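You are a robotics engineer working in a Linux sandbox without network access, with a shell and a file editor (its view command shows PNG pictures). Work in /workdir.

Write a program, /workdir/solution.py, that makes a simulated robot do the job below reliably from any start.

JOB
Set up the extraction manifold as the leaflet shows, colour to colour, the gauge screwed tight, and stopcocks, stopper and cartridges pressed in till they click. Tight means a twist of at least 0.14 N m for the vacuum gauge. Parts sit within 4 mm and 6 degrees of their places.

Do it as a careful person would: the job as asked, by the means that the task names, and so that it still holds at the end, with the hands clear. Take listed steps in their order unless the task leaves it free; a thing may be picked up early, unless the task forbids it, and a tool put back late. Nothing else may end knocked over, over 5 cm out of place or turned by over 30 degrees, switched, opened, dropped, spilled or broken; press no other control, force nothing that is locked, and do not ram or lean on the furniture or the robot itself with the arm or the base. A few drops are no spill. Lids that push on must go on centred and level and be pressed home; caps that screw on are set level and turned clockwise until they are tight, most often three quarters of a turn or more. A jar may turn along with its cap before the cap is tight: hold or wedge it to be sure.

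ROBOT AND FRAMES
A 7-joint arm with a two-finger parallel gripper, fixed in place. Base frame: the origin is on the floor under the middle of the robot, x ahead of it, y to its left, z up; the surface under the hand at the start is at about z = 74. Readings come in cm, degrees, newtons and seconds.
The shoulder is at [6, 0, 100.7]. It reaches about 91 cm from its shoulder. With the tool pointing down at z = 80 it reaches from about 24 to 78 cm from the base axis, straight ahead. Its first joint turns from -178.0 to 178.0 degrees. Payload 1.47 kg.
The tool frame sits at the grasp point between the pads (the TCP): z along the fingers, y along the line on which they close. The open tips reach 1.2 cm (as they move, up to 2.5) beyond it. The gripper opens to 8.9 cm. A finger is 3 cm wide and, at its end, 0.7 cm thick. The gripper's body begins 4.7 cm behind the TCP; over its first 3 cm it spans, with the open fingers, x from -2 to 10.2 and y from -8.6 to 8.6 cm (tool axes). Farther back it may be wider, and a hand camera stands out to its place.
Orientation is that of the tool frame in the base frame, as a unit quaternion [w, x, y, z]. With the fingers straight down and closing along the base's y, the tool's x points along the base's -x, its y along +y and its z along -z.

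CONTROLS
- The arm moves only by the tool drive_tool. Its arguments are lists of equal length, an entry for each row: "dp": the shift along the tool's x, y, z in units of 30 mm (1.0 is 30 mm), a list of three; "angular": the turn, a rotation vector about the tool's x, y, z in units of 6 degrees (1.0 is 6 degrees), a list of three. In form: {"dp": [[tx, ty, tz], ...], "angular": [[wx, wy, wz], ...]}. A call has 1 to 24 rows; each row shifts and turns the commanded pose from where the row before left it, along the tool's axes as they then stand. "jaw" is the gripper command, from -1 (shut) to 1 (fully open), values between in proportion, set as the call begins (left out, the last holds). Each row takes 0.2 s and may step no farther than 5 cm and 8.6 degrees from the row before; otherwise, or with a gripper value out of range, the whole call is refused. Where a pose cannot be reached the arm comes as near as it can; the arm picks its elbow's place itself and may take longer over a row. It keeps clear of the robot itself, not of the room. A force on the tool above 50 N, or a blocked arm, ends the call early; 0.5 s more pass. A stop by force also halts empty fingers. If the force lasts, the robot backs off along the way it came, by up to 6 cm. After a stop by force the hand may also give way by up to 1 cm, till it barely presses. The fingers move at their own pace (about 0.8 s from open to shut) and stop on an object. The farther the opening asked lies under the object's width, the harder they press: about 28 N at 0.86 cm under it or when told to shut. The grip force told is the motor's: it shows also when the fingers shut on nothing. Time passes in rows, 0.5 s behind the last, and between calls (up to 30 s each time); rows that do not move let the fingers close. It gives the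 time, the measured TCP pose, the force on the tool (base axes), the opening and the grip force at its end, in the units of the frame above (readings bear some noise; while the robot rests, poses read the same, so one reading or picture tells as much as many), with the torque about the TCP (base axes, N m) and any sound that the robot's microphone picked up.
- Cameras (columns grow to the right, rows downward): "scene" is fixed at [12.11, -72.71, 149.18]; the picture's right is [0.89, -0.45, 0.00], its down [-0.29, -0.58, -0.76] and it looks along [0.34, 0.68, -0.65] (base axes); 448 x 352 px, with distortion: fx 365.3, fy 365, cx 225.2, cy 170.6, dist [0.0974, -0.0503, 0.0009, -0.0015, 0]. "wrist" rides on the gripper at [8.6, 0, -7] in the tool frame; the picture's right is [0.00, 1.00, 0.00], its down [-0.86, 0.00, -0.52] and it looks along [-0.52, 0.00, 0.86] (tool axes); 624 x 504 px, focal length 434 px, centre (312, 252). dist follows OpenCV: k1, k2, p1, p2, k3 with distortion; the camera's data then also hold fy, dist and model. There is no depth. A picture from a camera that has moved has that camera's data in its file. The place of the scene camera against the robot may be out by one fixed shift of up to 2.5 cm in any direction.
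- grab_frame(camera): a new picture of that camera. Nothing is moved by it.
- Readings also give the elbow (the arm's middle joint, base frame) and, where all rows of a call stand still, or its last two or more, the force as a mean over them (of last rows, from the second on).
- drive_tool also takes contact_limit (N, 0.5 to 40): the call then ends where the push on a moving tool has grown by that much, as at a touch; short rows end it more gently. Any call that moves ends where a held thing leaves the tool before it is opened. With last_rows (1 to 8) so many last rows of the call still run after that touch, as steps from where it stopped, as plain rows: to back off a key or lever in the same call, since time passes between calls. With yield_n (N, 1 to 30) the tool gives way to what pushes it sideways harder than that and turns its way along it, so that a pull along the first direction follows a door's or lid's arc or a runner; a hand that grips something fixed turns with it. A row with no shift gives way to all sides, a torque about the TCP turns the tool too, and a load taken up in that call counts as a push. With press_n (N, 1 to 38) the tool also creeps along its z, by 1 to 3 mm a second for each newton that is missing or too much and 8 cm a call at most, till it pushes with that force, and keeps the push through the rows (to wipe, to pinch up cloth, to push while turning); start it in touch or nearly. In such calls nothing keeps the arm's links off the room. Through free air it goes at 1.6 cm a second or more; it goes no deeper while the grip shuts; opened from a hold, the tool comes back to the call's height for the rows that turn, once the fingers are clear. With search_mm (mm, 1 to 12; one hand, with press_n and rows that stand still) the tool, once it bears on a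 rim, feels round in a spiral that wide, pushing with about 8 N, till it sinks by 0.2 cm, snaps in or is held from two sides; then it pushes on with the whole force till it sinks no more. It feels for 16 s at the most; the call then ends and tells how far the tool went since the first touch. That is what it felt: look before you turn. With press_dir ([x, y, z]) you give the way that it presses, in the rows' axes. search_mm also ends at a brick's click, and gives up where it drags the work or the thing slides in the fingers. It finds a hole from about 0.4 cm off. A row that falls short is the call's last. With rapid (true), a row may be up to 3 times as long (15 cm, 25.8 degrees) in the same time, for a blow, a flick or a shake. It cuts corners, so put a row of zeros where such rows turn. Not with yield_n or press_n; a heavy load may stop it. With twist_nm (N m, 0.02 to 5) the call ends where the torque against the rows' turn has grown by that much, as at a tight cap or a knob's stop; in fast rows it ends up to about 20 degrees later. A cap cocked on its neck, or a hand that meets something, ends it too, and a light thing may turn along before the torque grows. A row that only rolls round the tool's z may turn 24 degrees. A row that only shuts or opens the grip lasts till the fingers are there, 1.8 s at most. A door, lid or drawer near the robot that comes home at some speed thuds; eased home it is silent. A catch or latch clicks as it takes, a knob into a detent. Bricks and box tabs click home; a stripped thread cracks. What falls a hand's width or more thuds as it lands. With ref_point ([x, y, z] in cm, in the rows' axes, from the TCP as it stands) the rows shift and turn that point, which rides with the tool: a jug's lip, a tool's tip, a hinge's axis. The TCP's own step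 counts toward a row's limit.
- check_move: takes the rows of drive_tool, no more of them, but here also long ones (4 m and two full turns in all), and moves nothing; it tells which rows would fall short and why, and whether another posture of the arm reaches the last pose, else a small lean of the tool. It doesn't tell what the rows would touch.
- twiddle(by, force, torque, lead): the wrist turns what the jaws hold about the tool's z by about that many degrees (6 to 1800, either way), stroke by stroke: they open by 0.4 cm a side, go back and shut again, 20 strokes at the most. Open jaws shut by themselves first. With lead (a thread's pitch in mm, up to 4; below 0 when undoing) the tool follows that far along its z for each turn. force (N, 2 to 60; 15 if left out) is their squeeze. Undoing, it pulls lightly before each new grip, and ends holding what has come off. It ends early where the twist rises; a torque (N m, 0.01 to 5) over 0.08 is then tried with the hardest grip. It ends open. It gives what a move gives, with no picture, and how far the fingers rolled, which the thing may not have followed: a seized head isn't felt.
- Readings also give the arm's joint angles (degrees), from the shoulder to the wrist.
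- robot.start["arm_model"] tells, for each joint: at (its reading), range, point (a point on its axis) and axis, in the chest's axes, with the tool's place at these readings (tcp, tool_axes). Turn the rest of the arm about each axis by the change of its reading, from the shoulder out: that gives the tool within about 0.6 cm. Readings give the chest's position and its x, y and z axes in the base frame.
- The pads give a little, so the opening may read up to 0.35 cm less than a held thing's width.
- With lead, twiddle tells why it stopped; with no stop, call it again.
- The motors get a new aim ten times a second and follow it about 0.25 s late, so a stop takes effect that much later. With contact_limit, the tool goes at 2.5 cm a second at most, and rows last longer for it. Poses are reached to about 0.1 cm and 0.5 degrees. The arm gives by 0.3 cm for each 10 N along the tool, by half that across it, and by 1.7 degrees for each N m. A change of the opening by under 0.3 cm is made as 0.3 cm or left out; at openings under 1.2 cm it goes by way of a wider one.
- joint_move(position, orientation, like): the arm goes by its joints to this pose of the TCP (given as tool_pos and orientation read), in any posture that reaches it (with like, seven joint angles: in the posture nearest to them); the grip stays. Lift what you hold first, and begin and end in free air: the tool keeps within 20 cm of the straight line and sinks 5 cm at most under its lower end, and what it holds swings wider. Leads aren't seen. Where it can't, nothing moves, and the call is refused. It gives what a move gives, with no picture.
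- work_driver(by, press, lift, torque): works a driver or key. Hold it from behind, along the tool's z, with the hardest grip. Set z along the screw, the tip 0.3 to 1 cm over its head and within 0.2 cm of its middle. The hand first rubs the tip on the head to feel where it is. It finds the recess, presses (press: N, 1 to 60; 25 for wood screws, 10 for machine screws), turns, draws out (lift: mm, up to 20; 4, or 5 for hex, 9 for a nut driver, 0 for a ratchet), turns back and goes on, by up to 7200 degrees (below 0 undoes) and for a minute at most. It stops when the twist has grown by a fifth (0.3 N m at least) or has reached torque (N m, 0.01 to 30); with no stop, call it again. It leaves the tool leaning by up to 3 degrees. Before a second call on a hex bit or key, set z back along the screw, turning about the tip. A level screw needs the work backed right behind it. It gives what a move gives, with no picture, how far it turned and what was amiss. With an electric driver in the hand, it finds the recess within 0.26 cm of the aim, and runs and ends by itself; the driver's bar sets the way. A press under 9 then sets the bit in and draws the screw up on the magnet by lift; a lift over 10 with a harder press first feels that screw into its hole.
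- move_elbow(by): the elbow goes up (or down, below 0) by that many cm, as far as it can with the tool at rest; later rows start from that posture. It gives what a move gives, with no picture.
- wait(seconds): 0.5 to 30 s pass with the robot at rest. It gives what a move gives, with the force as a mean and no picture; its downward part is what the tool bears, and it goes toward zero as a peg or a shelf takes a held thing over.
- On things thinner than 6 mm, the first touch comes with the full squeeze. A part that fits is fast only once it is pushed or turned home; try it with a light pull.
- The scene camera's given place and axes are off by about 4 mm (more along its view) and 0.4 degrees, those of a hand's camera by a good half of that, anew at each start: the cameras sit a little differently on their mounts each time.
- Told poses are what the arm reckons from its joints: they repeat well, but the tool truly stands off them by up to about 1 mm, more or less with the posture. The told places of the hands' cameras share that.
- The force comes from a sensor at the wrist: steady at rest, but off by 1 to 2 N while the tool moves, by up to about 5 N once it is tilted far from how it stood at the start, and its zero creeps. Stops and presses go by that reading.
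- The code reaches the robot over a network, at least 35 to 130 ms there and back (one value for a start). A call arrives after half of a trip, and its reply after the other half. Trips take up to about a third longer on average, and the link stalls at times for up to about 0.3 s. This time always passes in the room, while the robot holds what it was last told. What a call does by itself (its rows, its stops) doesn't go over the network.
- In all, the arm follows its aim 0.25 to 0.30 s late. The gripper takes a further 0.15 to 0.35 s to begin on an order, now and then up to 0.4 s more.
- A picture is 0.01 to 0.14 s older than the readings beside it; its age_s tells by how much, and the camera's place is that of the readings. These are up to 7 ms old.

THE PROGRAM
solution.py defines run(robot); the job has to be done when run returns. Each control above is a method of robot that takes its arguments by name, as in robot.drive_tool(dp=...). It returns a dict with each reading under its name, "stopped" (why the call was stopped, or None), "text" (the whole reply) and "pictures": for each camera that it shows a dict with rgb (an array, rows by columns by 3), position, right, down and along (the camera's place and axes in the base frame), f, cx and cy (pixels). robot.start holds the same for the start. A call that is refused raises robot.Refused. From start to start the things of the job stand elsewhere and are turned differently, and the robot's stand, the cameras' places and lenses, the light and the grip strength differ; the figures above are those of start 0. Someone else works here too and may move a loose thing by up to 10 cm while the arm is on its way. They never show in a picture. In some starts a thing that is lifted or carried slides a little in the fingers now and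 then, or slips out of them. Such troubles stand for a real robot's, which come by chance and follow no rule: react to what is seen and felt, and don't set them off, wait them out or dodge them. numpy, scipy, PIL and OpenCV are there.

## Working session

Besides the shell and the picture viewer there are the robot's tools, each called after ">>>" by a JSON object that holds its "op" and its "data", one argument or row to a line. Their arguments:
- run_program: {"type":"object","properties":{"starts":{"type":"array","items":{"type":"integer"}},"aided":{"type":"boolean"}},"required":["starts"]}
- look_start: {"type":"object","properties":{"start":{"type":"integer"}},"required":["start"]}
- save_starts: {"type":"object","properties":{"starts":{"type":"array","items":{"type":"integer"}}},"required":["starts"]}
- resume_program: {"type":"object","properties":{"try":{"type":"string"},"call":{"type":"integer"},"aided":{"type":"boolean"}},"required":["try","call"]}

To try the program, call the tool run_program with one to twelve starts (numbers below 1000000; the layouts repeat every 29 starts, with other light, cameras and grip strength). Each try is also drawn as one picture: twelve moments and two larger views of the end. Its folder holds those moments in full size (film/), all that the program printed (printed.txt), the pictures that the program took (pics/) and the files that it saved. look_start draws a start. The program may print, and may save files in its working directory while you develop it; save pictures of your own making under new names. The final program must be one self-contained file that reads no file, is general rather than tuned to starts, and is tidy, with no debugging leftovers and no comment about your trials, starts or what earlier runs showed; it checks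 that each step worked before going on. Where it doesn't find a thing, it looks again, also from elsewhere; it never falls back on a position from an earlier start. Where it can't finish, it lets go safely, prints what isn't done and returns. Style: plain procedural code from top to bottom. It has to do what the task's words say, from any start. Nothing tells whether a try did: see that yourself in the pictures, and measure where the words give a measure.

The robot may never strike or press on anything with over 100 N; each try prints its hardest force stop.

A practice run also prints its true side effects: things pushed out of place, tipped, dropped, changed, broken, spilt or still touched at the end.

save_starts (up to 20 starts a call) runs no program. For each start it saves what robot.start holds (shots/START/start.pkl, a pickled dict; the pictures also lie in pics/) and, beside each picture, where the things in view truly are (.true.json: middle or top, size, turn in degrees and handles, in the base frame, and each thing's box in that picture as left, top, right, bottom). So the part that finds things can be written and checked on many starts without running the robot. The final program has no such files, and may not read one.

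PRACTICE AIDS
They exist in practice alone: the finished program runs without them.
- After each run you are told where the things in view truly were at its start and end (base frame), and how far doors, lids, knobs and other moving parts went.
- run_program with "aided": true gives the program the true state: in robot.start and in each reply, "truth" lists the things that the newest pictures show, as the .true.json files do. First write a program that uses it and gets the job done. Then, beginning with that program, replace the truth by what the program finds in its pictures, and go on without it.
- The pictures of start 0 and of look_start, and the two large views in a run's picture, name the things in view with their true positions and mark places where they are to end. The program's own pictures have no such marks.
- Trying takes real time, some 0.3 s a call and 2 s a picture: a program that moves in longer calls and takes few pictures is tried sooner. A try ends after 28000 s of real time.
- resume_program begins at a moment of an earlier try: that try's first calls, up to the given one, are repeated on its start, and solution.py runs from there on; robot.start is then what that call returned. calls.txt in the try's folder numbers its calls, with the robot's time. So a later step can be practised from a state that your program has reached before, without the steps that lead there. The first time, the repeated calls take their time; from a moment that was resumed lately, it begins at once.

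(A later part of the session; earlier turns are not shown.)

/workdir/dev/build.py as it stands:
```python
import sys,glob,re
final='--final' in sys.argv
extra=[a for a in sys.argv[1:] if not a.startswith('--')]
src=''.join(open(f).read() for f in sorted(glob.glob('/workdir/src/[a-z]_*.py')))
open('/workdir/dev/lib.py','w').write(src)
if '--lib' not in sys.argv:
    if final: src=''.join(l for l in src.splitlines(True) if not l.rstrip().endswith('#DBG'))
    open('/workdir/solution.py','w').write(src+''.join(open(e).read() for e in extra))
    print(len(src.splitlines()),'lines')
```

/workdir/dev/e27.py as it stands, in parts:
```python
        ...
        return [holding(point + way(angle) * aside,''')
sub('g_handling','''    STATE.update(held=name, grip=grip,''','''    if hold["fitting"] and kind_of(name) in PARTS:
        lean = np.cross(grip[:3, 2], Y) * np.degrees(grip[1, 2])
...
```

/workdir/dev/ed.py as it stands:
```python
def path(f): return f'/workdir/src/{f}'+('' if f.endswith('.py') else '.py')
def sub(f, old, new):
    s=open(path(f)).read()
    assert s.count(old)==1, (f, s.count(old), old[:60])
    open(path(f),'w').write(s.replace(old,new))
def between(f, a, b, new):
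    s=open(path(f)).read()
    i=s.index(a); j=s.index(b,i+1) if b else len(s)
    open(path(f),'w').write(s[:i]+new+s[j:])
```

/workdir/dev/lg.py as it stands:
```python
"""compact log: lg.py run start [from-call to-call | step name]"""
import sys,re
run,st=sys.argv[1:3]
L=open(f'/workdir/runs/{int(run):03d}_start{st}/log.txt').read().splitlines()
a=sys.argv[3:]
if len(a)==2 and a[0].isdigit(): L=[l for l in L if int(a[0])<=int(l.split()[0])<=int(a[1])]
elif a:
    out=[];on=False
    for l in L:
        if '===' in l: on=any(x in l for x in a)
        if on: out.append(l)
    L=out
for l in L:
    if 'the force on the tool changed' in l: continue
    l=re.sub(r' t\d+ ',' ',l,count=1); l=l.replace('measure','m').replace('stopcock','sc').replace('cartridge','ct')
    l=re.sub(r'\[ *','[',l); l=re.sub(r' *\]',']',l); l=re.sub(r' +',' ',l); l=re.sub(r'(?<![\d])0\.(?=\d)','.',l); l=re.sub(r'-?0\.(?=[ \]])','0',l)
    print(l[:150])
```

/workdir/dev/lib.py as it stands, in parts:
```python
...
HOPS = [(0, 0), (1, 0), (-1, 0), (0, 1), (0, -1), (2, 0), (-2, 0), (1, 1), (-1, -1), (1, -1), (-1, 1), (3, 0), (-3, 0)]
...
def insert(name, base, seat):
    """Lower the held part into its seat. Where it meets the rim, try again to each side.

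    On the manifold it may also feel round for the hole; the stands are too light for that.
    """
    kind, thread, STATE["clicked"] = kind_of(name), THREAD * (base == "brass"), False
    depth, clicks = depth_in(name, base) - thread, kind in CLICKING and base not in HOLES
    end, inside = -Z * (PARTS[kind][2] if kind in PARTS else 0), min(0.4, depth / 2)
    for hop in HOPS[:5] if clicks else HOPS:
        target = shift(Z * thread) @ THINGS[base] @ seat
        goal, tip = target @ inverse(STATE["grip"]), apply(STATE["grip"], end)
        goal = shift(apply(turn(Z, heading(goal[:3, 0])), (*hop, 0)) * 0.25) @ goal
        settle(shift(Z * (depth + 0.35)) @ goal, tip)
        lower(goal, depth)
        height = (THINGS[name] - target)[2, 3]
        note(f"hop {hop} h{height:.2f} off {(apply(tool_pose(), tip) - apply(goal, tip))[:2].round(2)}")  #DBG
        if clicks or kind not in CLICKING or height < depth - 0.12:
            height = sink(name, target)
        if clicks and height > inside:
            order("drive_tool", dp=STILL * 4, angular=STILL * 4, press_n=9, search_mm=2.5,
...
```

View /workdir/v/a.png

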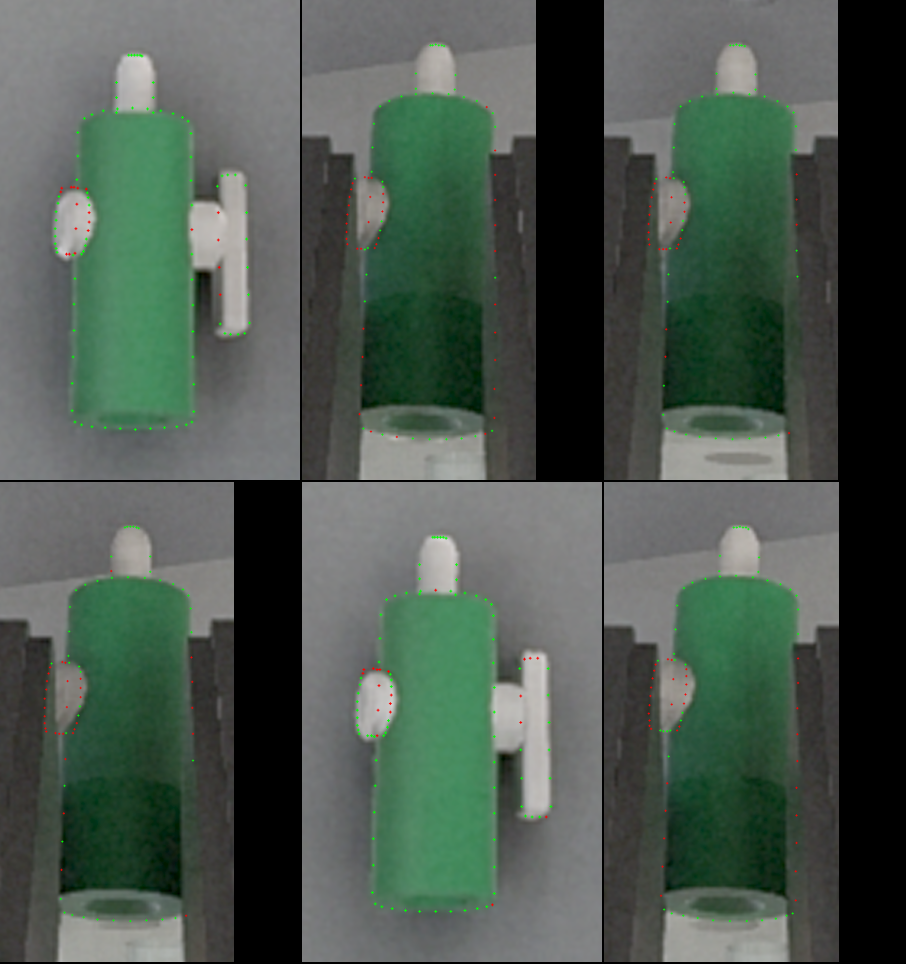

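```bash
cd /workdir; python - <<'EOF'
import sys; sys.path.insert(0,'dev')
from ed import *
sub('g_handling','''(*hop, 0)) * 0.25) @ goal''','''(*hop, 0)) * stride) @ goal''')
sub('g_handling','''    for hop in HOPS[:5] if clicks else HOPS:
''','''    stride = 0.14 if base == "stopcock stand" else 0.25
    for hop in HOPS[:5] if clicks else HOPS:
''')
EOF
cd dev; python lg.py 027 25 "yellow stopcock" | grep -v deviates | cut -c1-160 | head -36; python lg.py 027 23 "green stopcock" | grep -v deviates | cut -c1-160 | head -50
```

```text
658 === yellow sc
663 m yellow sc .86 d[-.15 -.12 0] r[-165.9 -2.5 -.2] at [50.42 -5.02 74.6]
663 m yellow sc .86 d[-.15 -.18 0] r[-165.9 1.7 0] at [50.42 -5.02 74.6]
663 plan yellow sc -> sc stand cost 11.5 ease 1 berth .15 hold 6.0 w1.2 pitch 54 head 0 seat [-4.8 0 4.6] 60
669 m yellow sc .86 d[0 -.02 -.01] r[-3.5 -.1 .3] at [50.43 -5.03 74.59]
671 touch .02
673 gap .0 for 1.2
674 TROUBLE yellow sc: the fingers did not get a true hold on the yellow sc
680 m lid .98 d[0 -.02 .01] r[0 0 .1] at [51.96 17.35 84.01]
680 m yellow sc .00 d[0 0 0] r[-70 0 0] at [50.43 -5.03 74.6]
680 m yellow sc .82 d[-.17 -.33 0] r[-165.3 -6. 3.6] at [56.31 -6.41 74.6]
683 m yellow sc .64 d[-.14 -.1 -.01] r[-118.8 -1.1 .8] at [56.24 -6.4 74.59]
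683 m yellow sc .64 d[-.06 .02 -.01] r[46.5 .4 .9] at [56.24 -6.4 74.59]
683 m ct stand .98 d[0 .01 .02] r[.2 0 0] at [57.53 -18.54 74.02]
683 plan yellow sc -> None cost 18.8 ease 1 berth .15 hold 5.0 w3.8 pitch -10 head -90 seat [46.2 -34.7 74.6] 21
688 m yellow sc .62 d[-.04 .03 -.01] r[90.5 -.2 -.2] at [56.2 -6.37 74.59]
693 gap 3.85 for 3.8
703 m yellow sc .85 d[-.04 0 -.02] r[-147. -.9 .4] at [46.19 -34.7 74.58]
703 plan yellow sc -> sc stand cost 7.2 ease 1 berth .15 hold 1.9 w1.2 pitch 60 head 0 seat [-1.6 0 4.6] 75
708 m yellow sc .88 d[0 -.05 -.01] r[2.6 0 .2] at [46.2 -34.75 74.59]
714 gap 1.2 for 1.2
716 refused a move was refused: it found no way there; nothing moved
724 m yellow sc .70 d[.01 .08 .01] r[-.5 .5 0] at [45.89 -20.12 80.9]
724 m sc stand .99 d[-.01 -.03 .02] r[-.2 0 0] at [45.98 -18.6 74.02]
726 hop (0, 0) h.02 off [.05 .02]
730 m yellow sc .71 d[.03 .07 0] r[0 0 -5.2] at [46.01 -20.12 78.59]
730 seated yellow sc [-.01 -.08 -.01] [-.1 0 -5.2]
730 plan yellow sc -> lid cost 2.9 ease 1 berth .15 hold .1 w1.2 pitch 0 head 180 seat [-5.5 0 8.] -90
734 m yellow sc .85 d[.03 -.05 .04] r[0 -.1 -2.3] at [46.05 -20.17 78.63]
739 gap 1.25 for 1.2
746 m lid .88 d[-.01 .03 .03] r[.1 .1 -.1] at [51.95 17.38 84.03]
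752 handle gain -122 at 0
752 m yellow sc .58 d[.02 .02 -.04] r[-.3 -.3 -1.2] at [51.91 22.88 94.33]
752 m lid .73 d[-.02 -.02 0] r[0 .2 0] at [51.93 17.36 84.]
754 hop (0, 0) h.12 off [-.03 0]
755 press 12 F[-2.4, -.5, 11.7] at [52.06 22.91 92.08]
596 === green sc
602 m green sc .86 d[.2 .19 -.01] r[-1.651e+02 3.400e+00 -1.000e-01] at [58.58 -3.68 74.59]
602 m green sc .86 d[.28 0 -.01] r[-1.65e+02 -3.50e+00 1.00e-01] at [58.58 -3.68 74.59]
602 plan green sc -> None cost 15.0 ease 1 berth .15 hold 1.7 w2.0 pitch 0 head 0 seat [60.3 6.1 74.6] 98
607 m green sc .01 d[3.27 0 0] r[-.2 -147.3 103.3] at [61.84 -3.91 74.6]
612 m green sc .84 d[.2 .2 -.02] r[-165.9 4.6 -.3] at [57.93 4.36 74.58]
612 m green sc .00 d[3.32 -.02 0] r[-.4 155.7 -89.9] at [61.89 -3.93 74.6]
613 TROUBLE green sc: the green sc was not where it had been
617 m lid .99 d[.08 .02 0] r[0 0 .1] at [46.99 22.4 84.]
620 m green sc .80 d[.27 .12 -.02] r[-162.8 3.1 -.5] at [57.85 4.35 74.58]
620 m green sc .80 d[-.07 -.02 -.02] r[3.2 0 -.2] at [57.85 4.35 74.58]
620 plan green sc -> None cost 14.3 ease 1 berth .15 hold .8 w2.0 pitch 0 head 0 seat [60.3 6.1 74.6] 98
625 m green sc .73 d[-.02 .01 -.01] r[0 0 0] at [57.83 4.37 74.59]
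630 gap 2.04 for 2.05
639 m green sc .70 d[.01 .18 -.02] r[-.4 0 -.9] at [60.1 6.11 74.58]
639 plan green sc -> sc stand cost 7.5 ease 1 berth .15 hold 2.2 w1.2 pitch 60 head 0 seat [8. 0 4.6] -120
645 m green sc .79 d[.01 .04 -.02] r[-5. 0 .2] at [60.06 6.12 74.58]
647 touch -.00
651 gap 1.15 for 1.2
653 refused a move was refused: it found no way there; nothing moved
661 m green sc .64 d[0 .04 -.03] r[1.1 .6 .1] at [41. -21.5 80.89]
661 m sc stand 1.00 d[-.01 -.01 0] r[-.2 0 0] at [41. -13.56 74.]
664 hop (0, 0) h-.03 off [-.03 .09]
668 m green sc .71 d[.03 .11 -.03] r[0 0 -5.4] at [41. -21.44 78.55]
668 seated green sc [.03 -.11 -.05] [-.1 -.1 -5.4]
668 plan green sc -> lid cost 2.9 ease 1 berth .15 hold .1 w1.2 pitch 0 head 180 seat [-2.5 0 8.] -90
672 m green sc .86 d[-.07 -.07 0] r[0 0 -3.1] at [40.94 -21.51 78.58]
675 gap 1.26 for 1.2
682 m lid .96 d[-.04 -.03 .02] r[-.1 .1 0] at [46.95 22.37 84.02]
688 handle gain 323 at 216
688 m green sc .49 d[-.01 -.01 .03] r[.1 0 -8.9] at [47.02 24.93 94.35]
688 TROUBLE green sc: the green sc has turned in the fingers
697 m green sc .51 d[-.04 -.03 .2] r[.6 .3 -11.6] at [41.02 -21.54 81.09]
697 m sc stand 1.00 d[.04 .01 -.03] r[-.2 0 -.1] at [41.04 -13.56 73.97]
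700 hop (0, 0) h.00 off [-.07 -.01]
704 m green sc .75 d[-.1 -.02 .01] r[-.1 .1 45.4] at [40.9 -21.57 78.56]
704 seated green sc [.07 .07 -.01] [-.1 0 45.4]
709 m lid .98 d[.05 .05 0] r[0 0 0] at [47. 22.41 84.]
713 m green sc .78 d[.05 .01 .02] r[0 .1 -1.5] at [40.95 -21.56 78.57]
713 plan green sc -> lid cost 3.3 ease 1 berth .15 hold .5 w1.2 pitch 0 head 180 seat [-2.5 0 8.] -90
718 m green sc .82 d[-.08 -.04 0] r[0 0 .3] at [40.87 -21.6 78.55]
723 gap 1.26 for 1.2
730 m lid .95 d[-.04 -.04 .01] r[-.1 .1 0] at [46.95 22.37 84.01]
736 handle gain -156 at 0
736 m green sc .57 d[-.01 0 -.02] r[0 0 1.3] at [46.97 24.92 94.31]
736 m lid .79 d[-.03 .03 -.01] r[0 .2 -.1] at [46.92 22.4 83.99]
738 hop (0, 0) h.05 off [-.05 0]
739 press 12 F[-.6, -1.8, 12.1] at [47.05 24.96 92.]
740 drive_tool: None heard snap F[-.9, -2.2, 18.0] at [46.92, 24.94, 93.75]
740 press 18 F[-.9, -2.2, 18.0] at [46.99 24.94 91.91]
```

```bash
cd /workdir; python dev/build.py; rm -rf src_027; cp -r src src_027; df -h /workdir | tail -1; du -sh runs
```

```text
1983 lines
/dev/vda        252G  6.0G   76G   8% /
4.5G	runs
```

>>> {"op": "run_program", "data": {
  "starts": [116,117,118,119,120,121,122,123,124,125,126,127]
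}}

```text
start 116: the program ran to its end; ended at 2014 s after 1186 calls; force stops 0; side effects: none; picture: runs/028_start116/film.png
truly, at the start (base frame, cm): collection rack middle [51.0, 44.6, 79.6], turned -91.0 degrees; manifold lid middle [71.1, 50.6, 77.3], turned -31.0 degrees; red collection tube middle [39.2, 45.8, 79.5], turned -95.0 degrees; yellow collection tube middle [40.1, 55.9, 79.5], turned -95.0 degrees; green collection tube middle [38.9, 42.4, 79.5], turned -95.0 degrees; blue collection tube middle [39.8, 52.5, 79.5], turned -95.0 degrees; purple collection tube middle [39.5, 49.2, 79.5], turned -95.0 degrees; red stopcock middle [82.5, -18.0, 74.7], turned 9.0 degrees; red extraction cartridge middle [39.9, -37.4, 74.9], turned 130.0 degrees; yellow stopcock middle [36.8, -9.0, 74.5], turned -139.0 degrees; yellow extraction cartridge middle [71.7, 12.3, 74.9], turned -1.0 degrees; green stopcock middle [42.4, -6.8, 74.5], turned -6.0 degrees; green extraction cartridge middle [42.2, 7.0, 74.9], turned -167.0 degrees; blue stopcock middle [65.6, -2.2, 74.5], turned -133.0 degrees; blue extraction cartridge middle [47.9, 15.3, 74.9], turned 104.0 degrees; purple stopcock middle [73.5, -2.4, 74.5], turned -120.0 degrees
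truly, at the end (base frame, cm): collection rack middle [57.0, 17.6, 80.4], turned -91.0 degrees; manifold lid middle [56.9, 17.4, 87.3], turned -90.0 degrees; red stopcock middle [56.8, 25.9, 90.1], turned -90.0 degrees; red extraction cartridge middle [57.0, 25.9, 94.9], turned -44.0 degrees; yellow stopcock middle [56.8, 22.9, 90.1], turned -90.0 degrees; yellow extraction cartridge middle [57.0, 22.9, 94.9], turned -62.0 degrees; green stopcock middle [56.7, 19.9, 90.1], turned -90.0 degrees; green extraction cartridge middle [56.9, 19.9, 94.9], turned -71.0 degrees; blue stopcock middle [56.7, 14.9, 90.1], turned -91.0 degrees; blue extraction cartridge middle [56.9, 14.9, 95.0], turned -10.0 degrees; purple stopcock middle [56.7, 11.9, 90.1], turned -90.0 degrees; purple extraction cartridge middle [56.9, 12.0, 94.9], turned -87.0 degrees; blanking stopper middle [56.9, 8.9, 89.6], turned 0.0 degrees; vacuum gauge middle [57.0, 0.3, 83.3], turned 66.0 degrees; vacuum tank middle [57.0, 14.3, 80.4], turned -90.0 degrees; gauge stand middle [40.5, -15.0, 74.9], turned -90.0 degrees
The manifold is set up.

start 117: the program ran to its end; ended at 2043 s after 1166 calls; force stops 0; side effects: none; picture: runs/028_start117/film.png
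truly, at the start (base frame, cm): collection rack middle [40.6, 31.4, 79.6], turned -93.0 degrees; manifold lid middle [55.9, 32.6, 77.3], turned -107.0 degrees; red collection tube middle [31.7, 27.2, 79.5], turned -88.0 degrees; yellow collection tube middle [31.4, 37.4, 79.5], turned -88.0 degrees; green collection tube middle [31.8, 23.8, 79.5], turned -88.0 degrees; blue collection tube middle [31.5, 34.0, 79.5], turned -88.0 degrees; purple collection tube middle [31.6, 30.6, 79.5], turned -88.0 degrees; red stopcock middle [59.2, 4.2, 74.7], turned -143.0 degrees; red extraction cartridge middle [62.4, -24.3, 74.9], turned 90.0 degrees; yellow stopcock middle [39.6, -3.9, 74.5], turned 2.0 degrees; yellow extraction cartridge middle [71.9, -30.3, 74.9], turned -123.0 degrees; green stopcock middle [33.1, -45.7, 74.5], turned 45.0 degrees; green extraction cartridge middle [23.0, -37.9, 74.8], turned -73.0 degrees; blue stopcock middle [55.5, -8.0, 74.5], turned 15.0 degrees; blue extraction cartridge middle [60.5, -15.9, 74.9], turned -34.0 degrees; purple stopcock middle [26.9, -6.0, 74.5], turned 79.0 degrees
truly, at the end (base frame, cm): collection rack middle [47.0, 2.6, 80.4], turned -90.0 degrees; manifold lid middle [47.0, 2.6, 87.3], turned -90.0 degrees; red stopcock middle [46.8, 11.1, 90.1], turned -90.0 degrees; red extraction cartridge middle [47.0, 11.1, 94.9], turned 29.0 degrees; yellow stopcock middle [46.8, 8.1, 90.1], turned -90.0 degrees; yellow extraction cartridge middle [47.0, 8.1, 94.9], turned -54.0 degrees; green stopcock middle [46.8, 5.1, 90.1], turned -90.0 degrees; green extraction cartridge middle [47.0, 5.1, 94.9], turned -50.0 degrees; blue stopcock middle [46.8, 0.1, 90.1], turned -89.0 degrees; blue extraction cartridge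 middle [47.0, 0.1, 94.9], turned -66.0 degrees; purple stopcock middle [46.8, -2.9, 90.1], turned -89.0 degrees; purple extraction cartridge middle [47.0, -3.0, 94.9], turned -64.0 degrees; blanking stopper middle [47.0, -5.9, 89.6], turned -57.0 degrees; vacuum gauge middle [47.0, -14.7, 83.3], turned -17.0 degrees; vacuum tank middle [47.0, -0.8, 80.4], turned -90.0 degrees; leaflet middle [79.1, 0.1, 87.3], turned -82.0 degrees
The manifold is set up.

start 118: the program ran to its end; ended at 2008 s after 1189 calls; force stops 0; side effects: none; picture: runs/028_start118/film.png
truly, at the start (base frame, cm): collection rack middle [2.6, 72.6, 79.6], turned -22.0 degrees; manifold lid middle [25.5, 72.2, 77.3], turned -44.0 degrees; red collection tube middle [-2.8, 59.8, 79.5], turned -45.0 degrees; yellow collection tube middle [-9.9, 67.1, 79.5], turned -45.0 degrees; green collection tube middle [-0.4, 57.4, 79.5], turned -45.0 degrees; blue collection tube middle [-7.6, 64.6, 79.5], turned -45.0 degrees; purple collection tube middle [-5.2, 62.2, 79.5], turned -45.0 degrees; red stopcock middle [19.4, 40.0, 74.7], turned -124.0 degrees; red extraction cartridge middle [38.5, 59.5, 74.9], turned 52.0 degrees; yellow stopcock middle [46.1, 52.2, 74.5], turned 97.0 degrees; yellow extraction cartridge middle [43.4, 12.3, 74.9], turned -11.0 degrees; green stopcock middle [36.8, 29.4, 74.5], turned 43.0 degrees; green extraction cartridge middle [67.1, 26.7, 74.9], turned 121.0 degrees; blue stopcock middle [54.7, 16.1, 74.7], turned -83.0 degrees; blue extraction cartridge middle [62.1, 40.5, 74.9], turned -2.0 degrees; purple stopcock middle [14.5, 53.8, 74.5], turned 85.0 degrees
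truly, at the end (base frame, cm): collection rack middle [24.4, 56.1, 80.4], turned -45.0 degrees; manifold lid middle [24.4, 56.1, 87.3], turned -45.0 degrees; red collection tube middle [18.4, 62.2, 80.3], turned -45.0 degrees; red stopcock middle [18.3, 62.0, 90.1], turned -44.0 degrees; red extraction cartridge middle [18.4, 62.2, 95.0], turned 22.0 degrees; yellow stopcock middle [20.4, 59.9, 90.1], turned -45.0 degrees; yellow extraction cartridge middle [20.6, 60.0, 94.9], turned -53.0 degrees; green stopcock middle [22.5, 57.8, 90.1], turned -45.0 degrees; green extraction cartridge middle [22.7, 57.9, 94.9], turned -50.0 degrees; blue stopcock middle [26.1, 54.2, 90.1], turned -45.0 degrees; blue extraction cartridge middle [26.2, 54.4, 94.9], turned 13.0 degrees; purple stopcock middle [28.2, 52.1, 90.1], turned -45.0 degrees; purple extraction cartridge middle [28.3, 52.2, 94.9], turned -57.0 degrees; blanking stopper middle [30.4, 50.1, 89.6], turned 30.0 degrees; vacuum gauge middle [36.4, 43.9, 83.3], turned 115.0 degrees; vacuum tank middle [26.6, 53.9, 80.4], turned -45.0 degrees
At the red stopcock: the red stopcock slipped out of the fingers.
At the red stopcock: the red stopcock has turned in the fingers.
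The manifold is set up.

start 119: the program ran to its end; ended at 2106 s after 1158 calls; force stops 0; side effects: none; picture: runs/028_start119/film.png
truly, at the start (base frame, cm): collection rack middle [45.0, 39.4, 79.6], turned -92.0 degrees; manifold lid middle [60.3, 39.6, 77.3], turned -86.0 degrees; red collection tube middle [36.0, 32.9, 79.5], turned -85.0 degrees; yellow collection tube middle [35.2, 43.1, 79.5], turned -85.0 degrees; green collection tube middle [36.3, 29.5, 79.5], turned -85.0 degrees; blue collection tube middle [35.5, 39.7, 79.5], turned -85.0 degrees; purple collection tube middle [35.8, 36.3, 79.5], turned -85.0 degrees; red stopcock middle [64.9, 2.2, 74.7], turned 158.0 degrees; red extraction cartridge middle [70.1, -19.9, 74.9], turned -39.0 degrees; yellow stopcock middle [46.4, -13.7, 74.5], turned 76.0 degrees; yellow extraction cartridge middle [32.7, -40.5, 74.9], turned -47.0 degrees; green stopcock middle [41.7, -23.9, 74.5], turned -16.0 degrees; green extraction cartridge middle [37.4, -16.6, 74.9], turned -128.0 degrees; blue stopcock middle [35.7, 5.8, 74.5], turned -160.0 degrees; blue extraction cartridge middle [62.6, -5.7, 74.9], turned 11.0 degrees; purple stopcock middle [61.4, -14.0, 74.5], turned -13.0 degrees
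truly, at the end (base frame, cm): collection rack middle [52.1, 7.6, 80.4], turned -90.0 degrees; manifold lid middle [51.9, 7.4, 87.3], turned -90.0 degrees; red stopcock middle [51.7, 15.9, 90.1], turned -89.0 degrees; red extraction cartridge middle [51.9, 15.9, 94.9], turned -5.0 degrees; yellow stopcock middle [51.7, 12.9, 90.1], turned -89.0 degrees; yellow extraction cartridge middle [51.9, 12.9, 94.9], turned -54.0 degrees; green stopcock middle [51.7, 9.9, 90.1], turned -90.0 degrees; green extraction cartridge middle [51.9, 9.9, 94.9], turned -66.0 degrees; blue stopcock middle [51.7, 4.9, 90.1], turned -89.0 degrees; blue extraction cartridge middle [51.8, 4.9, 95.0], turned -97.0 degrees; purple stopcock middle [51.7, 1.9, 90.1], turned -89.0 degrees; purple extraction cartridge middle [51.8, 1.9, 94.9], turned -107.0 degrees; blanking stopper middle [51.8, -1.1, 89.6], turned -63.0 degrees; vacuum gauge middle [51.9, -9.7, 83.3], turned -11.0 degrees; vacuum tank middle [52.0, 4.2, 80.4], turned -90.0 degrees; leaflet middle [80.4, 7.3, 87.3], turned -89.0 degrees
The manifold is set up.

start 120: the program ran to its end; ended at 1968 s after 1112 calls; force stops 0; side effects: none; picture: runs/028_start120/film.png
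truly, at the start (base frame, cm): collection rack middle [48.6, 59.0, 79.6], turned -101.0 degrees; manifold lid middle [69.5, 47.3, 77.3], turned -22.0 degrees; red collection tube middle [33.1, 39.5, 79.5], turned -83.0 degrees; yellow collection tube middle [31.9, 49.7, 79.5], turned -83.0 degrees; green collection tube middle [33.5, 36.1, 79.5], turned -83.0 degrees; blue collection tube middle [32.3, 46.3, 79.5], turned -83.0 degrees; purple collection tube middle [32.7, 42.9, 79.5], turned -83.0 degrees; red stopcock middle [41.2, -33.0, 74.7], turned 159.0 degrees; red extraction cartridge middle [68.9, -13.4, 74.9], turned -89.0 degrees; yellow stopcock middle [74.5, -20.2, 74.5], turned 150.0 degrees; yellow extraction cartridge middle [52.1, -11.0, 75.5], turned 54.0 degrees; green stopcock middle [68.0, 15.3, 74.5], turned 10.0 degrees; green extraction cartridge middle [36.1, -9.2, 74.9], turned 37.0 degrees; blue stopcock middle [47.0, -40.7, 74.5], turned 168.0 degrees; blue extraction cartridge middle [34.1, -30.8, 74.9], turned -20.0 degrees; purple stopcock middle [62.5, -43.0, 74.5], turned 63.0 degrees
truly, at the end (base frame, cm): collection rack middle [52.1, 12.6, 80.4], turned -90.0 degrees; manifold lid middle [51.9, 12.4, 87.3], turned -90.0 degrees; red collection tube middle [52.2, 21.1, 80.3], turned -89.0 degrees; red stopcock middle [51.8, 20.9, 90.1], turned -90.0 degrees; red extraction cartridge middle [52.0, 20.9, 94.9], turned 74.0 degrees; yellow stopcock middle [51.8, 17.9, 90.1], turned -91.0 degrees; yellow extraction cartridge middle [52.0, 17.9, 94.9], turned -118.0 degrees; green stopcock middle [51.7, 14.9, 90.1], turned -90.0 degrees; green extraction cartridge middle [51.9, 14.9, 95.0], turned -59.0 degrees; blue stopcock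 middle [51.7, 9.9, 90.1], turned -91.0 degrees; blue extraction cartridge middle [51.8, 9.9, 95.0], turned -14.0 degrees; purple stopcock middle [51.7, 6.9, 90.1], turned -90.0 degrees; purple extraction cartridge middle [51.8, 6.9, 94.9], turned -115.0 degrees; blanking stopper middle [51.9, 3.9, 89.6], turned 10.0 degrees; vacuum gauge middle [51.9, -4.7, 83.3], turned -58.0 degrees; vacuum tank middle [52.0, 9.2, 80.4], turned -90.0 degrees
At the stopper: the stopper was not where it had been.
The manifold is set up.

start 121: the program ran to its end; ended at 2119 s after 1171 calls; force stops 0; side effects: none; picture: runs/028_start121/film.png
truly, at the start (base frame, cm): collection rack middle [54.6, 55.8, 79.6], turned -89.0 degrees; manifold lid middle [75.0, 52.3, 77.3], turned 169.0 degrees; red collection tube middle [35.2, 35.8, 79.5], turned -80.0 degrees; yellow collection tube middle [33.4, 45.8, 79.5], turned -80.0 degrees; green collection tube middle [35.8, 32.4, 79.5], turned -80.0 degrees; blue collection tube middle [34.0, 42.5, 79.5], turned -80.0 degrees; purple collection tube middle [34.6, 39.1, 79.5], turned -80.0 degrees; red stopcock middle [40.1, 6.3, 74.7], turned -44.0 degrees; red extraction cartridge middle [65.6, -7.7, 74.9], turned 6.0 degrees; yellow stopcock middle [33.3, -21.4, 74.5], turned -33.0 degrees; yellow extraction cartridge middle [44.8, -27.3, 75.4], turned -63.0 degrees; green stopcock middle [67.8, 19.5, 74.5], turned -41.0 degrees; green extraction cartridge middle [65.3, -16.6, 74.9], turned -108.0 degrees; blue stopcock middle [42.2, -0.4, 74.5], turned -109.0 degrees; blue extraction cartridge middle [60.7, 3.4, 74.9], turned 10.0 degrees; purple stopcock middle [38.5, -20.0, 74.5], turned -50.0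 degrees
truly, at the end (base frame, cm): collection rack middle [52.2, 22.6, 80.4], turned -90.0 degrees; manifold lid middle [52.0, 22.5, 87.3], turned -90.0 degrees; red collection tube middle [52.1, 31.2, 80.3], turned -88.0 degrees; red stopcock middle [51.8, 31.0, 90.1], turned -89.0 degrees; red extraction cartridge middle [52.0, 31.0, 94.9], turned -31.0 degrees; yellow stopcock middle [51.8, 28.0, 90.1], turned -90.0 degrees; yellow extraction cartridge middle [52.0, 28.0, 94.9], turned -72.0 degrees; green stopcock middle [51.8, 25.0, 90.1], turned -90.0 degrees; green extraction cartridge middle [52.0, 25.0, 94.9], turned -57.0 degrees; blue stopcock middle [51.8, 20.0, 90.1], turned -90.0 degrees; blue extraction cartridge middle [52.0, 20.0, 94.9], turned -9.0 degrees; purple stopcock middle [51.8, 17.0, 90.1], turned -89.0 degrees; purple extraction cartridge middle [52.1, 17.1, 95.0], turned -107.0 degrees; vacuum gauge middle [52.1, 5.3, 83.3], turned -62.0 degrees; vacuum tank middle [52.0, 19.2, 80.4], turned -90.0 degrees; collection tube stand middle [34.6, 39.1, 76.0], turned -80.0 degrees
The manifold is set up.

start 122: the program ran to its end; ended at 2082 s after 1195 calls; force stops 0; side effects: none; picture: runs/028_start122/film.png
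truly, at the start (base frame, cm): collection rack middle [6.1, 67.3, 79.6], turned -31.0 degrees; manifold lid middle [15.9, 81.9, 77.3], turned 126.0 degrees; red collection tube middle [0.5, 55.3, 79.5], turned -49.0 degrees; yellow collection tube middle [-6.2, 63.0, 79.5], turned -49.0 degrees; green collection tube middle [2.7, 52.7, 79.5], turned -49.0 degrees; blue collection tube middle [-4.0, 60.4, 79.5], turned -49.0 degrees; purple collection tube middle [-1.7, 57.9, 79.5], turned -49.0 degrees; red stopcock middle [82.9, 30.9, 74.7], turned -23.0 degrees; red extraction cartridge middle [69.2, 15.3, 74.9], turned 100.0 degrees; yellow stopcock middle [35.2, 28.0, 74.5], turned -24.0 degrees; yellow extraction cartridge middle [60.8, 18.6, 74.9], turned 115.0 degrees; green stopcock middle [21.1, 30.9, 74.5], turned 48.0 degrees; green extraction cartridge middle [52.5, 42.6, 74.9], turned 71.0 degrees; blue stopcock middle [43.1, 29.8, 74.7], turned -159.0 degrees; blue extraction cartridge middle [26.2, 38.9, 74.9], turned 73.0 degrees; purple stopcock middle [60.5, 39.3, 74.5], turned 161.0 degrees
truly, at the end (base frame, cm): collection rack middle [31.5, 49.3, 80.4], turned -45.0 degrees; manifold lid middle [31.4, 49.2, 87.3], turned -45.0 degrees; red stopcock middle [25.3, 55.0, 90.1], turned -45.0 degrees; red extraction cartridge middle [25.4, 55.2, 94.9], turned 147.0 degrees; yellow stopcock middle [27.4, 52.9, 90.1], turned -43.0 degrees; yellow extraction cartridge middle [27.5, 53.0, 94.9], turned -32.0 degrees; green stopcock middle [29.5, 50.8, 90.1], turned -44.0 degrees; green extraction cartridge middle [29.7, 50.9, 94.9], turned -25.0 degrees; blue stopcock middle [33.1, 47.2, 90.1], turned -44.0 degrees; blue extraction cartridge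 middle [33.2, 47.4, 94.9], turned 3.0 degrees; purple stopcock middle [35.2, 45.1, 90.1], turned -44.0 degrees; purple extraction cartridge middle [35.3, 45.2, 94.9], turned -26.0 degrees; blanking stopper middle [37.4, 43.2, 89.6], turned -20.0 degrees; vacuum gauge middle [43.6, 36.9, 83.3], turned -59.0 degrees; vacuum tank middle [33.8, 46.8, 80.4], turned -45.0 degrees; gauge stand middle [42.8, 14.5, 74.9], turned -45.0 degrees
The manifold is set up.

start 123: the program ran to its end; ended at 2121 s after 1210 calls; force stops 0; side effects: none; picture: runs/028_start123/film.png
truly, at the start (base frame, cm): collection rack middle [40.6, 21.9, 79.6], turned -86.0 degrees; manifold lid middle [65.9, 49.7, 77.3], turned -76.0 degrees; red collection tube middle [42.8, 44.1, 79.5], turned -64.0 degrees; yellow collection tube middle [38.4, 53.3, 79.5], turned -64.0 degrees; green collection tube middle [44.3, 41.0, 79.5], turned -64.0 degrees; blue collection tube middle [39.8, 50.2, 79.5], turned -64.0 degrees; purple collection tube middle [41.3, 47.1, 79.5], turned -64.0 degrees; red stopcock middle [66.5, 18.6, 74.7], turned -67.0 degrees; red extraction cartridge middle [74.3, -16.9, 74.9], turned 177.0 degrees; yellow stopcock middle [52.0, -20.3, 74.7], turned -131.0 degrees; yellow extraction cartridge middle [39.7, -7.0, 74.9], turned -15.0 degrees; green stopcock middle [72.3, -24.9, 74.5], turned -15.0 degrees; green extraction cartridge middle [64.8, -8.6, 74.9], turned -35.0 degrees; blue stopcock middle [43.8, -39.6, 74.5], turned -74.0 degrees; blue extraction cartridge middle [34.4, -2.4, 74.9], turned -179.0 degrees; purple stopcock middle [31.2, 6.2, 74.5], turned -105.0 degrees
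truly, at the end (base frame, cm): collection rack middle [52.1, 12.6, 80.4], turned -90.0 degrees; manifold lid middle [51.9, 12.5, 87.3], turned -90.0 degrees; red stopcock middle [51.8, 21.0, 90.1], turned -90.0 degrees; red extraction cartridge middle [52.0, 21.0, 94.9], turned 66.0 degrees; yellow stopcock middle [51.7, 18.0, 90.1], turned -90.0 degrees; yellow extraction cartridge middle [51.9, 18.0, 95.0], turned -104.0 degrees; green stopcock middle [51.7, 15.0, 90.1], turned -89.0 degrees; green extraction cartridge middle [51.9, 15.0, 95.0], turned -55.0 degrees; blue stopcock middle [51.7, 10.0, 90.1], turned -90.0 degrees; blue extraction cartridge middle [51.9, 10.0, 94.9], turned -58.0 degrees; purple stopcock middle [51.7, 7.0, 90.1], turned -89.0 degrees; purple extraction cartridge middle [51.9, 7.0, 94.9], turned -57.0 degrees; blanking stopper middle [51.9, 4.0, 89.6], turned -23.0 degrees; vacuum gauge middle [52.0, -4.7, 83.3], turned -109.0 degrees; vacuum tank middle [52.0, 9.2, 80.4], turned -90.0 degrees; leaflet middle [85.5, 10.2, 87.3], turned -88.0 degrees
At the blue stopcock: the blue stopcock slipped out of the fingers.
The manifold is set up.

start 124: the program ran to its end; ended at 2101 s after 1196 calls; force stops 0; side effects: none; picture: runs/028_start124/film.png
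truly, at the start (base frame, cm): collection rack middle [7.7, 72.0, 79.6], turned -45.0 degrees; manifold lid middle [26.4, 81.0, 77.3], turned 44.0 degrees; red collection tube middle [3.6, 62.6, 79.5], turned -46.0 degrees; yellow collection tube middle [-3.5, 69.9, 79.5], turned -46.0 degrees; green collection tube middle [6.0, 60.1, 79.5], turned -46.0 degrees; blue collection tube middle [-1.1, 67.5, 79.5], turned -46.0 degrees; purple collection tube middle [1.3, 65.0, 79.5], turned -46.0 degrees; red stopcock middle [35.4, 28.1, 74.7], turned 10.0 degrees; red extraction cartridge middle [36.6, 16.7, 74.7], turned -38.0 degrees; yellow stopcock middle [56.0, 46.7, 74.7], turned -38.0 degrees; yellow extraction cartridge middle [80.5, 25.8, 74.9], turned -149.0 degrees; green stopcock middle [68.8, 42.1, 74.5], turned 128.0 degrees; green extraction cartridge middle [45.7, 33.3, 74.9], turned 40.0 degrees; blue stopcock middle [49.5, 8.5, 74.7], turned -78.0 degrees; blue extraction cartridge middle [76.4, 48.3, 74.9], turned 152.0 degrees; purple stopcock middle [21.5, 38.8, 74.5], turned -7.0 degrees
truly, at the end (base frame, cm): collection rack middle [34.9, 52.7, 80.4], turned -45.0 degrees; manifold lid middle [35.0, 52.7, 87.3], turned -45.0 degrees; red stopcock middle [28.9, 58.6, 90.1], turned -46.0 degrees; red extraction cartridge middle [29.0, 58.8, 94.9], turned 123.0 degrees; yellow stopcock middle [31.0, 56.5, 90.1], turned -46.0 degrees; yellow extraction cartridge middle [31.1, 56.7, 94.9], turned -10.0 degrees; green stopcock middle [33.1, 54.4, 90.1], turned -46.0 degrees; green extraction cartridge middle [33.2, 54.5, 94.9], turned -11.0 degrees; blue stopcock middle [36.6, 50.8, 90.1], turned -45.0 degrees; blue extraction cartridge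 middle [36.7, 51.0, 94.9], turned 14.0 degrees; purple stopcock middle [38.7, 48.7, 90.1], turned -46.0 degrees; purple extraction cartridge middle [38.8, 48.9, 95.0], turned -14.0 degrees; blanking stopper middle [41.0, 46.7, 89.6], turned 38.0 degrees; vacuum gauge middle [47.1, 40.4, 83.3], turned -127.0 degrees; vacuum tank middle [37.3, 50.3, 80.4], turned -45.0 degrees; gauge stand middle [46.3, 18.0, 74.9], turned -45.0 degrees
The manifold is set up.

start 125: the program ran to its end; ended at 2081 s after 1160 calls; force stops 0; side effects: none; picture: runs/028_start125/film.png
truly, at the start (base frame, cm): collection rack middle [47.1, 37.6, 79.6], turned -93.0 degrees; manifold lid middle [61.7, 39.9, 77.3], turned -89.0 degrees; red collection tube middle [35.4, 30.5, 79.5], turned -90.0 degrees; yellow collection tube middle [35.3, 40.7, 79.5], turned -90.0 degrees; green collection tube middle [35.4, 27.1, 79.5], turned -90.0 degrees; blue collection tube middle [35.4, 37.3, 79.5], turned -90.0 degrees; purple collection tube middle [35.4, 33.9, 79.5], turned -90.0 degrees; red stopcock middle [30.4, 4.0, 74.7], turned 82.0 degrees; red extraction cartridge middle [51.4, -20.9, 74.9], turned 177.0 degrees; yellow stopcock middle [52.4, -47.6, 74.5], turned 59.0 degrees; yellow extraction cartridge middle [67.6, -20.3, 74.9], turned -94.0 degrees; green stopcock middle [63.2, -7.5, 74.5], turned -115.0 degrees; green extraction cartridge middle [71.4, -41.3, 74.9], turned 117.0 degrees; blue stopcock middle [41.5, -42.5, 74.7], turned -110.0 degrees; blue extraction cartridge middle [50.9, -27.6, 74.9], turned -18.0 degrees; purple stopcock middle [75.6, -32.2, 74.5], turned 121.0 degrees
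truly, at the end (base frame, cm): collection rack middle [52.0, 7.7, 80.4], turned -90.0 degrees; manifold lid middle [52.1, 7.5, 87.3], turned -90.0 degrees; red stopcock middle [51.9, 16.0, 90.1], turned -89.0 degrees; red extraction cartridge middle [52.1, 16.0, 94.9], turned 64.0 degrees; yellow stopcock middle [51.9, 13.0, 90.1], turned -90.0 degrees; yellow extraction cartridge middle [52.1, 13.0, 94.9], turned -50.0 degrees; green stopcock middle [51.9, 10.0, 90.1], turned -90.0 degrees; green extraction cartridge middle [52.1, 10.0, 95.0], turned -94.0 degrees; blue stopcock middle [51.9, 5.0, 90.1], turned -90.0 degrees; blue extraction cartridge middle [52.1, 5.0, 94.9], turned 171.0 degrees; purple stopcock middle [51.9, 2.0, 90.1], turned -89.0 degrees; purple extraction cartridge middle [52.1, 2.0, 94.9], turned -110.0 degrees; blanking stopper middle [52.1, -1.0, 89.6], turned -20.0 degrees; vacuum gauge middle [51.9, -9.7, 83.3], turned -52.0 degrees; vacuum tank middle [52.0, 4.3, 80.4], turned -90.0 degrees; collection tube stand middle [35.4, 33.9, 76.0], turned -90.0 degrees
At the red cartridge: the red cartridge slipped out of the fingers.
At the green cartridge: the green cartridge slipped out of the fingers.
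The green cartridge has been moved.
The manifold is set up.

start 126: the program ran to its end; ended at 964 s after 559 calls; force stops 0; side effects: none; picture: runs/028_start126/film.png
truly, at the start (base frame, cm): collection rack middle [49.4, 45.8, 79.6], turned -78.0 degrees; manifold lid middle [65.8, 48.8, 77.3], turned 75.0 degrees; red collection tube middle [35.2, 37.0, 79.5], turned -92.0 degrees; yellow collection tube middle [35.6, 47.2, 79.5], turned -92.0 degrees; green collection tube middle [35.1, 33.6, 79.5], turned -92.0 degrees; blue collection tube middle [35.5, 43.8, 79.5], turned -92.0 degrees; purple collection tube middle [35.3, 40.4, 79.5], turned -92.0 degrees; red stopcock middle [40.6, -37.8, 74.7], turned -27.0 degrees; red extraction cartridge middle [38.5, 1.2, 74.9], turned 100.0 degrees; yellow stopcock middle [40.5, -8.6, 74.5], turned 117.0 degrees; yellow extraction cartridge middle [58.0, -39.1, 74.9], turned -46.0 degrees; green stopcock middle [41.1, 9.5, 74.5], turned 98.0 degrees; green extraction cartridge middle [68.5, 13.9, 74.9], turned 57.0 degrees; blue stopcock middle [48.8, -41.2, 74.5], turned -27.0 degrees; blue extraction cartridge middle [34.0, -11.0, 74.9], turned -70.0 degrees; purple stopcock middle [51.6, -13.4, 74.5], turned -98.0 degrees
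truly, at the end (base frame, cm): collection rack middle [52.2, 12.6, 80.4], turned -90.0 degrees; manifold lid middle [52.1, 12.4, 87.3], turned -90.0 degrees; red stopcock middle [40.6, -37.8, 74.7], turned -27.0 degrees; red extraction cartridge middle [38.5, 1.2, 74.9], turned 100.0 degrees; yellow stopcock middle [40.5, -8.6, 74.5], turned 117.0 degrees; green stopcock middle [41.1, 9.5, 74.5], turned 98.0 degrees; green extraction cartridge middle [71.2, 9.4, 74.9], turned 125.0 degrees; blue extraction cartridge middle [34.0, -11.0, 74.9], turned -70.0 degrees; purple stopcock middle [51.6, -13.4, 74.5], turned -98.0 degrees; purple extraction cartridge middle [62.3, -5.4, 74.9], turned 85.0 degrees; blanking stopper middle [73.3, 13.0, 74.6], turned 115.0 degrees; vacuum gauge middle [52.0, -4.7, 83.3], turned -69.0 degrees; vacuum tank middle [52.0, 9.2, 80.4], turned -90.0 degrees; collection tube stand middle [35.3, 40.4, 76.0], turned -92.0 degrees; leaflet middle [83.5, -3.0, 87.3], turned -93.0 degrees
At the stopper: the stopper slipped out of the fingers.
At the stopper: the arm was stopped on its way.
The green cartridge has been moved.
At the stopper: the stopper was not where it had been.
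At the stopper: the stopper was not where it had been.
At the stopper: the stopper was not where it had been.
At the stopper: the stopper was not where it had been.
At the stopper: the stopper was not where it had been.
At the stopper: the stopper was not where it had been.
At the stopper: the stopper was not where it had been.
At the stopper: the stopper was not where it had been.
Stopped: the stopper could not be put in its place.
Not done: stopper, red stopcock, yellow stopcock, green stopcock, blue stopcock, purple stopcock, red cartridge, yellow cartridge, green cartridge, blue cartridge, purple cartridge

start 127: the program ran to its end; ended at 2158 s after 1192 calls; force stops 0; side effects: none; picture: runs/028_start127/film.png
truly, at the start (base frame, cm): collection rack middle [19.7, 39.5, 79.6], turned -31.0 degrees; manifold lid middle [22.6, 81.7, 77.3], turned 27.0 degrees; red collection tube middle [12.3, 59.9, 79.5], turned -48.0 degrees; yellow collection tube middle [5.5, 67.5, 79.5], turned -48.0 degrees; green collection tube middle [14.6, 57.4, 79.5], turned -48.0 degrees; blue collection tube middle [7.7, 65.0, 79.5], turned -48.0 degrees; purple collection tube middle [10.0, 62.4, 79.5], turned -48.0 degrees; red stopcock middle [57.1, 43.1, 74.7], turned 73.0 degrees; red extraction cartridge middle [73.5, 39.9, 74.9], turned -157.0 degrees; yellow stopcock middle [72.6, 9.6, 74.5], turned -106.0 degrees; yellow extraction cartridge middle [70.8, 30.7, 74.9], turned -25.0 degrees; green stopcock middle [52.6, 31.7, 74.5], turned 8.0 degrees; green extraction cartridge middle [29.3, 24.4, 74.9], turned -83.0 degrees; blue stopcock middle [38.0, 13.0, 74.7], turned -122.0 degrees; blue extraction cartridge middle [37.3, 28.7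, 74.9], turned -157.0 degrees; purple stopcock middle [40.4, 18.9, 74.5], turned -110.0 degrees
truly, at the end (base frame, cm): collection rack middle [37.0, 40.9, 80.4], turned -51.0 degrees; manifold lid middle [37.0, 40.6, 87.3], turned -51.0 degrees; red stopcock middle [31.5, 47.1, 90.1], turned -51.0 degrees; red extraction cartridge middle [31.6, 47.2, 94.9], turned 34.0 degrees; yellow stopcock middle [33.3, 44.8, 90.1], turned -51.0 degrees; yellow extraction cartridge middle [33.5, 44.9, 94.9], turned -32.0 degrees; green stopcock middle [35.2, 42.4, 90.1], turned -51.0 degrees; green extraction cartridge middle [35.4, 42.6, 94.9], turned -72.0 degrees; blue stopcock middle [38.4, 38.6, 90.1], turned -51.0 degrees; blue extraction cartridge middle [38.6, 38.7, 94.9], turned -22.0 degrees; purple stopcock middle [40.3, 36.2, 90.1], turned -51.0 degrees; purple extraction cartridge middle [40.4, 36.4, 94.9], turned -48.0 degrees; blanking stopper middle [42.3, 34.0, 89.6], turned 13.0 degrees; vacuum gauge middle [47.9, 27.4, 83.3], turned -94.0 degrees; vacuum tank middle [39.0, 38.2, 80.4], turned -51.0 degrees; gauge stand middle [46.5, 11.0, 74.9], turned -45.0 degrees
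At the rack: the rack was not where it had been.
The manifold is set up.
```

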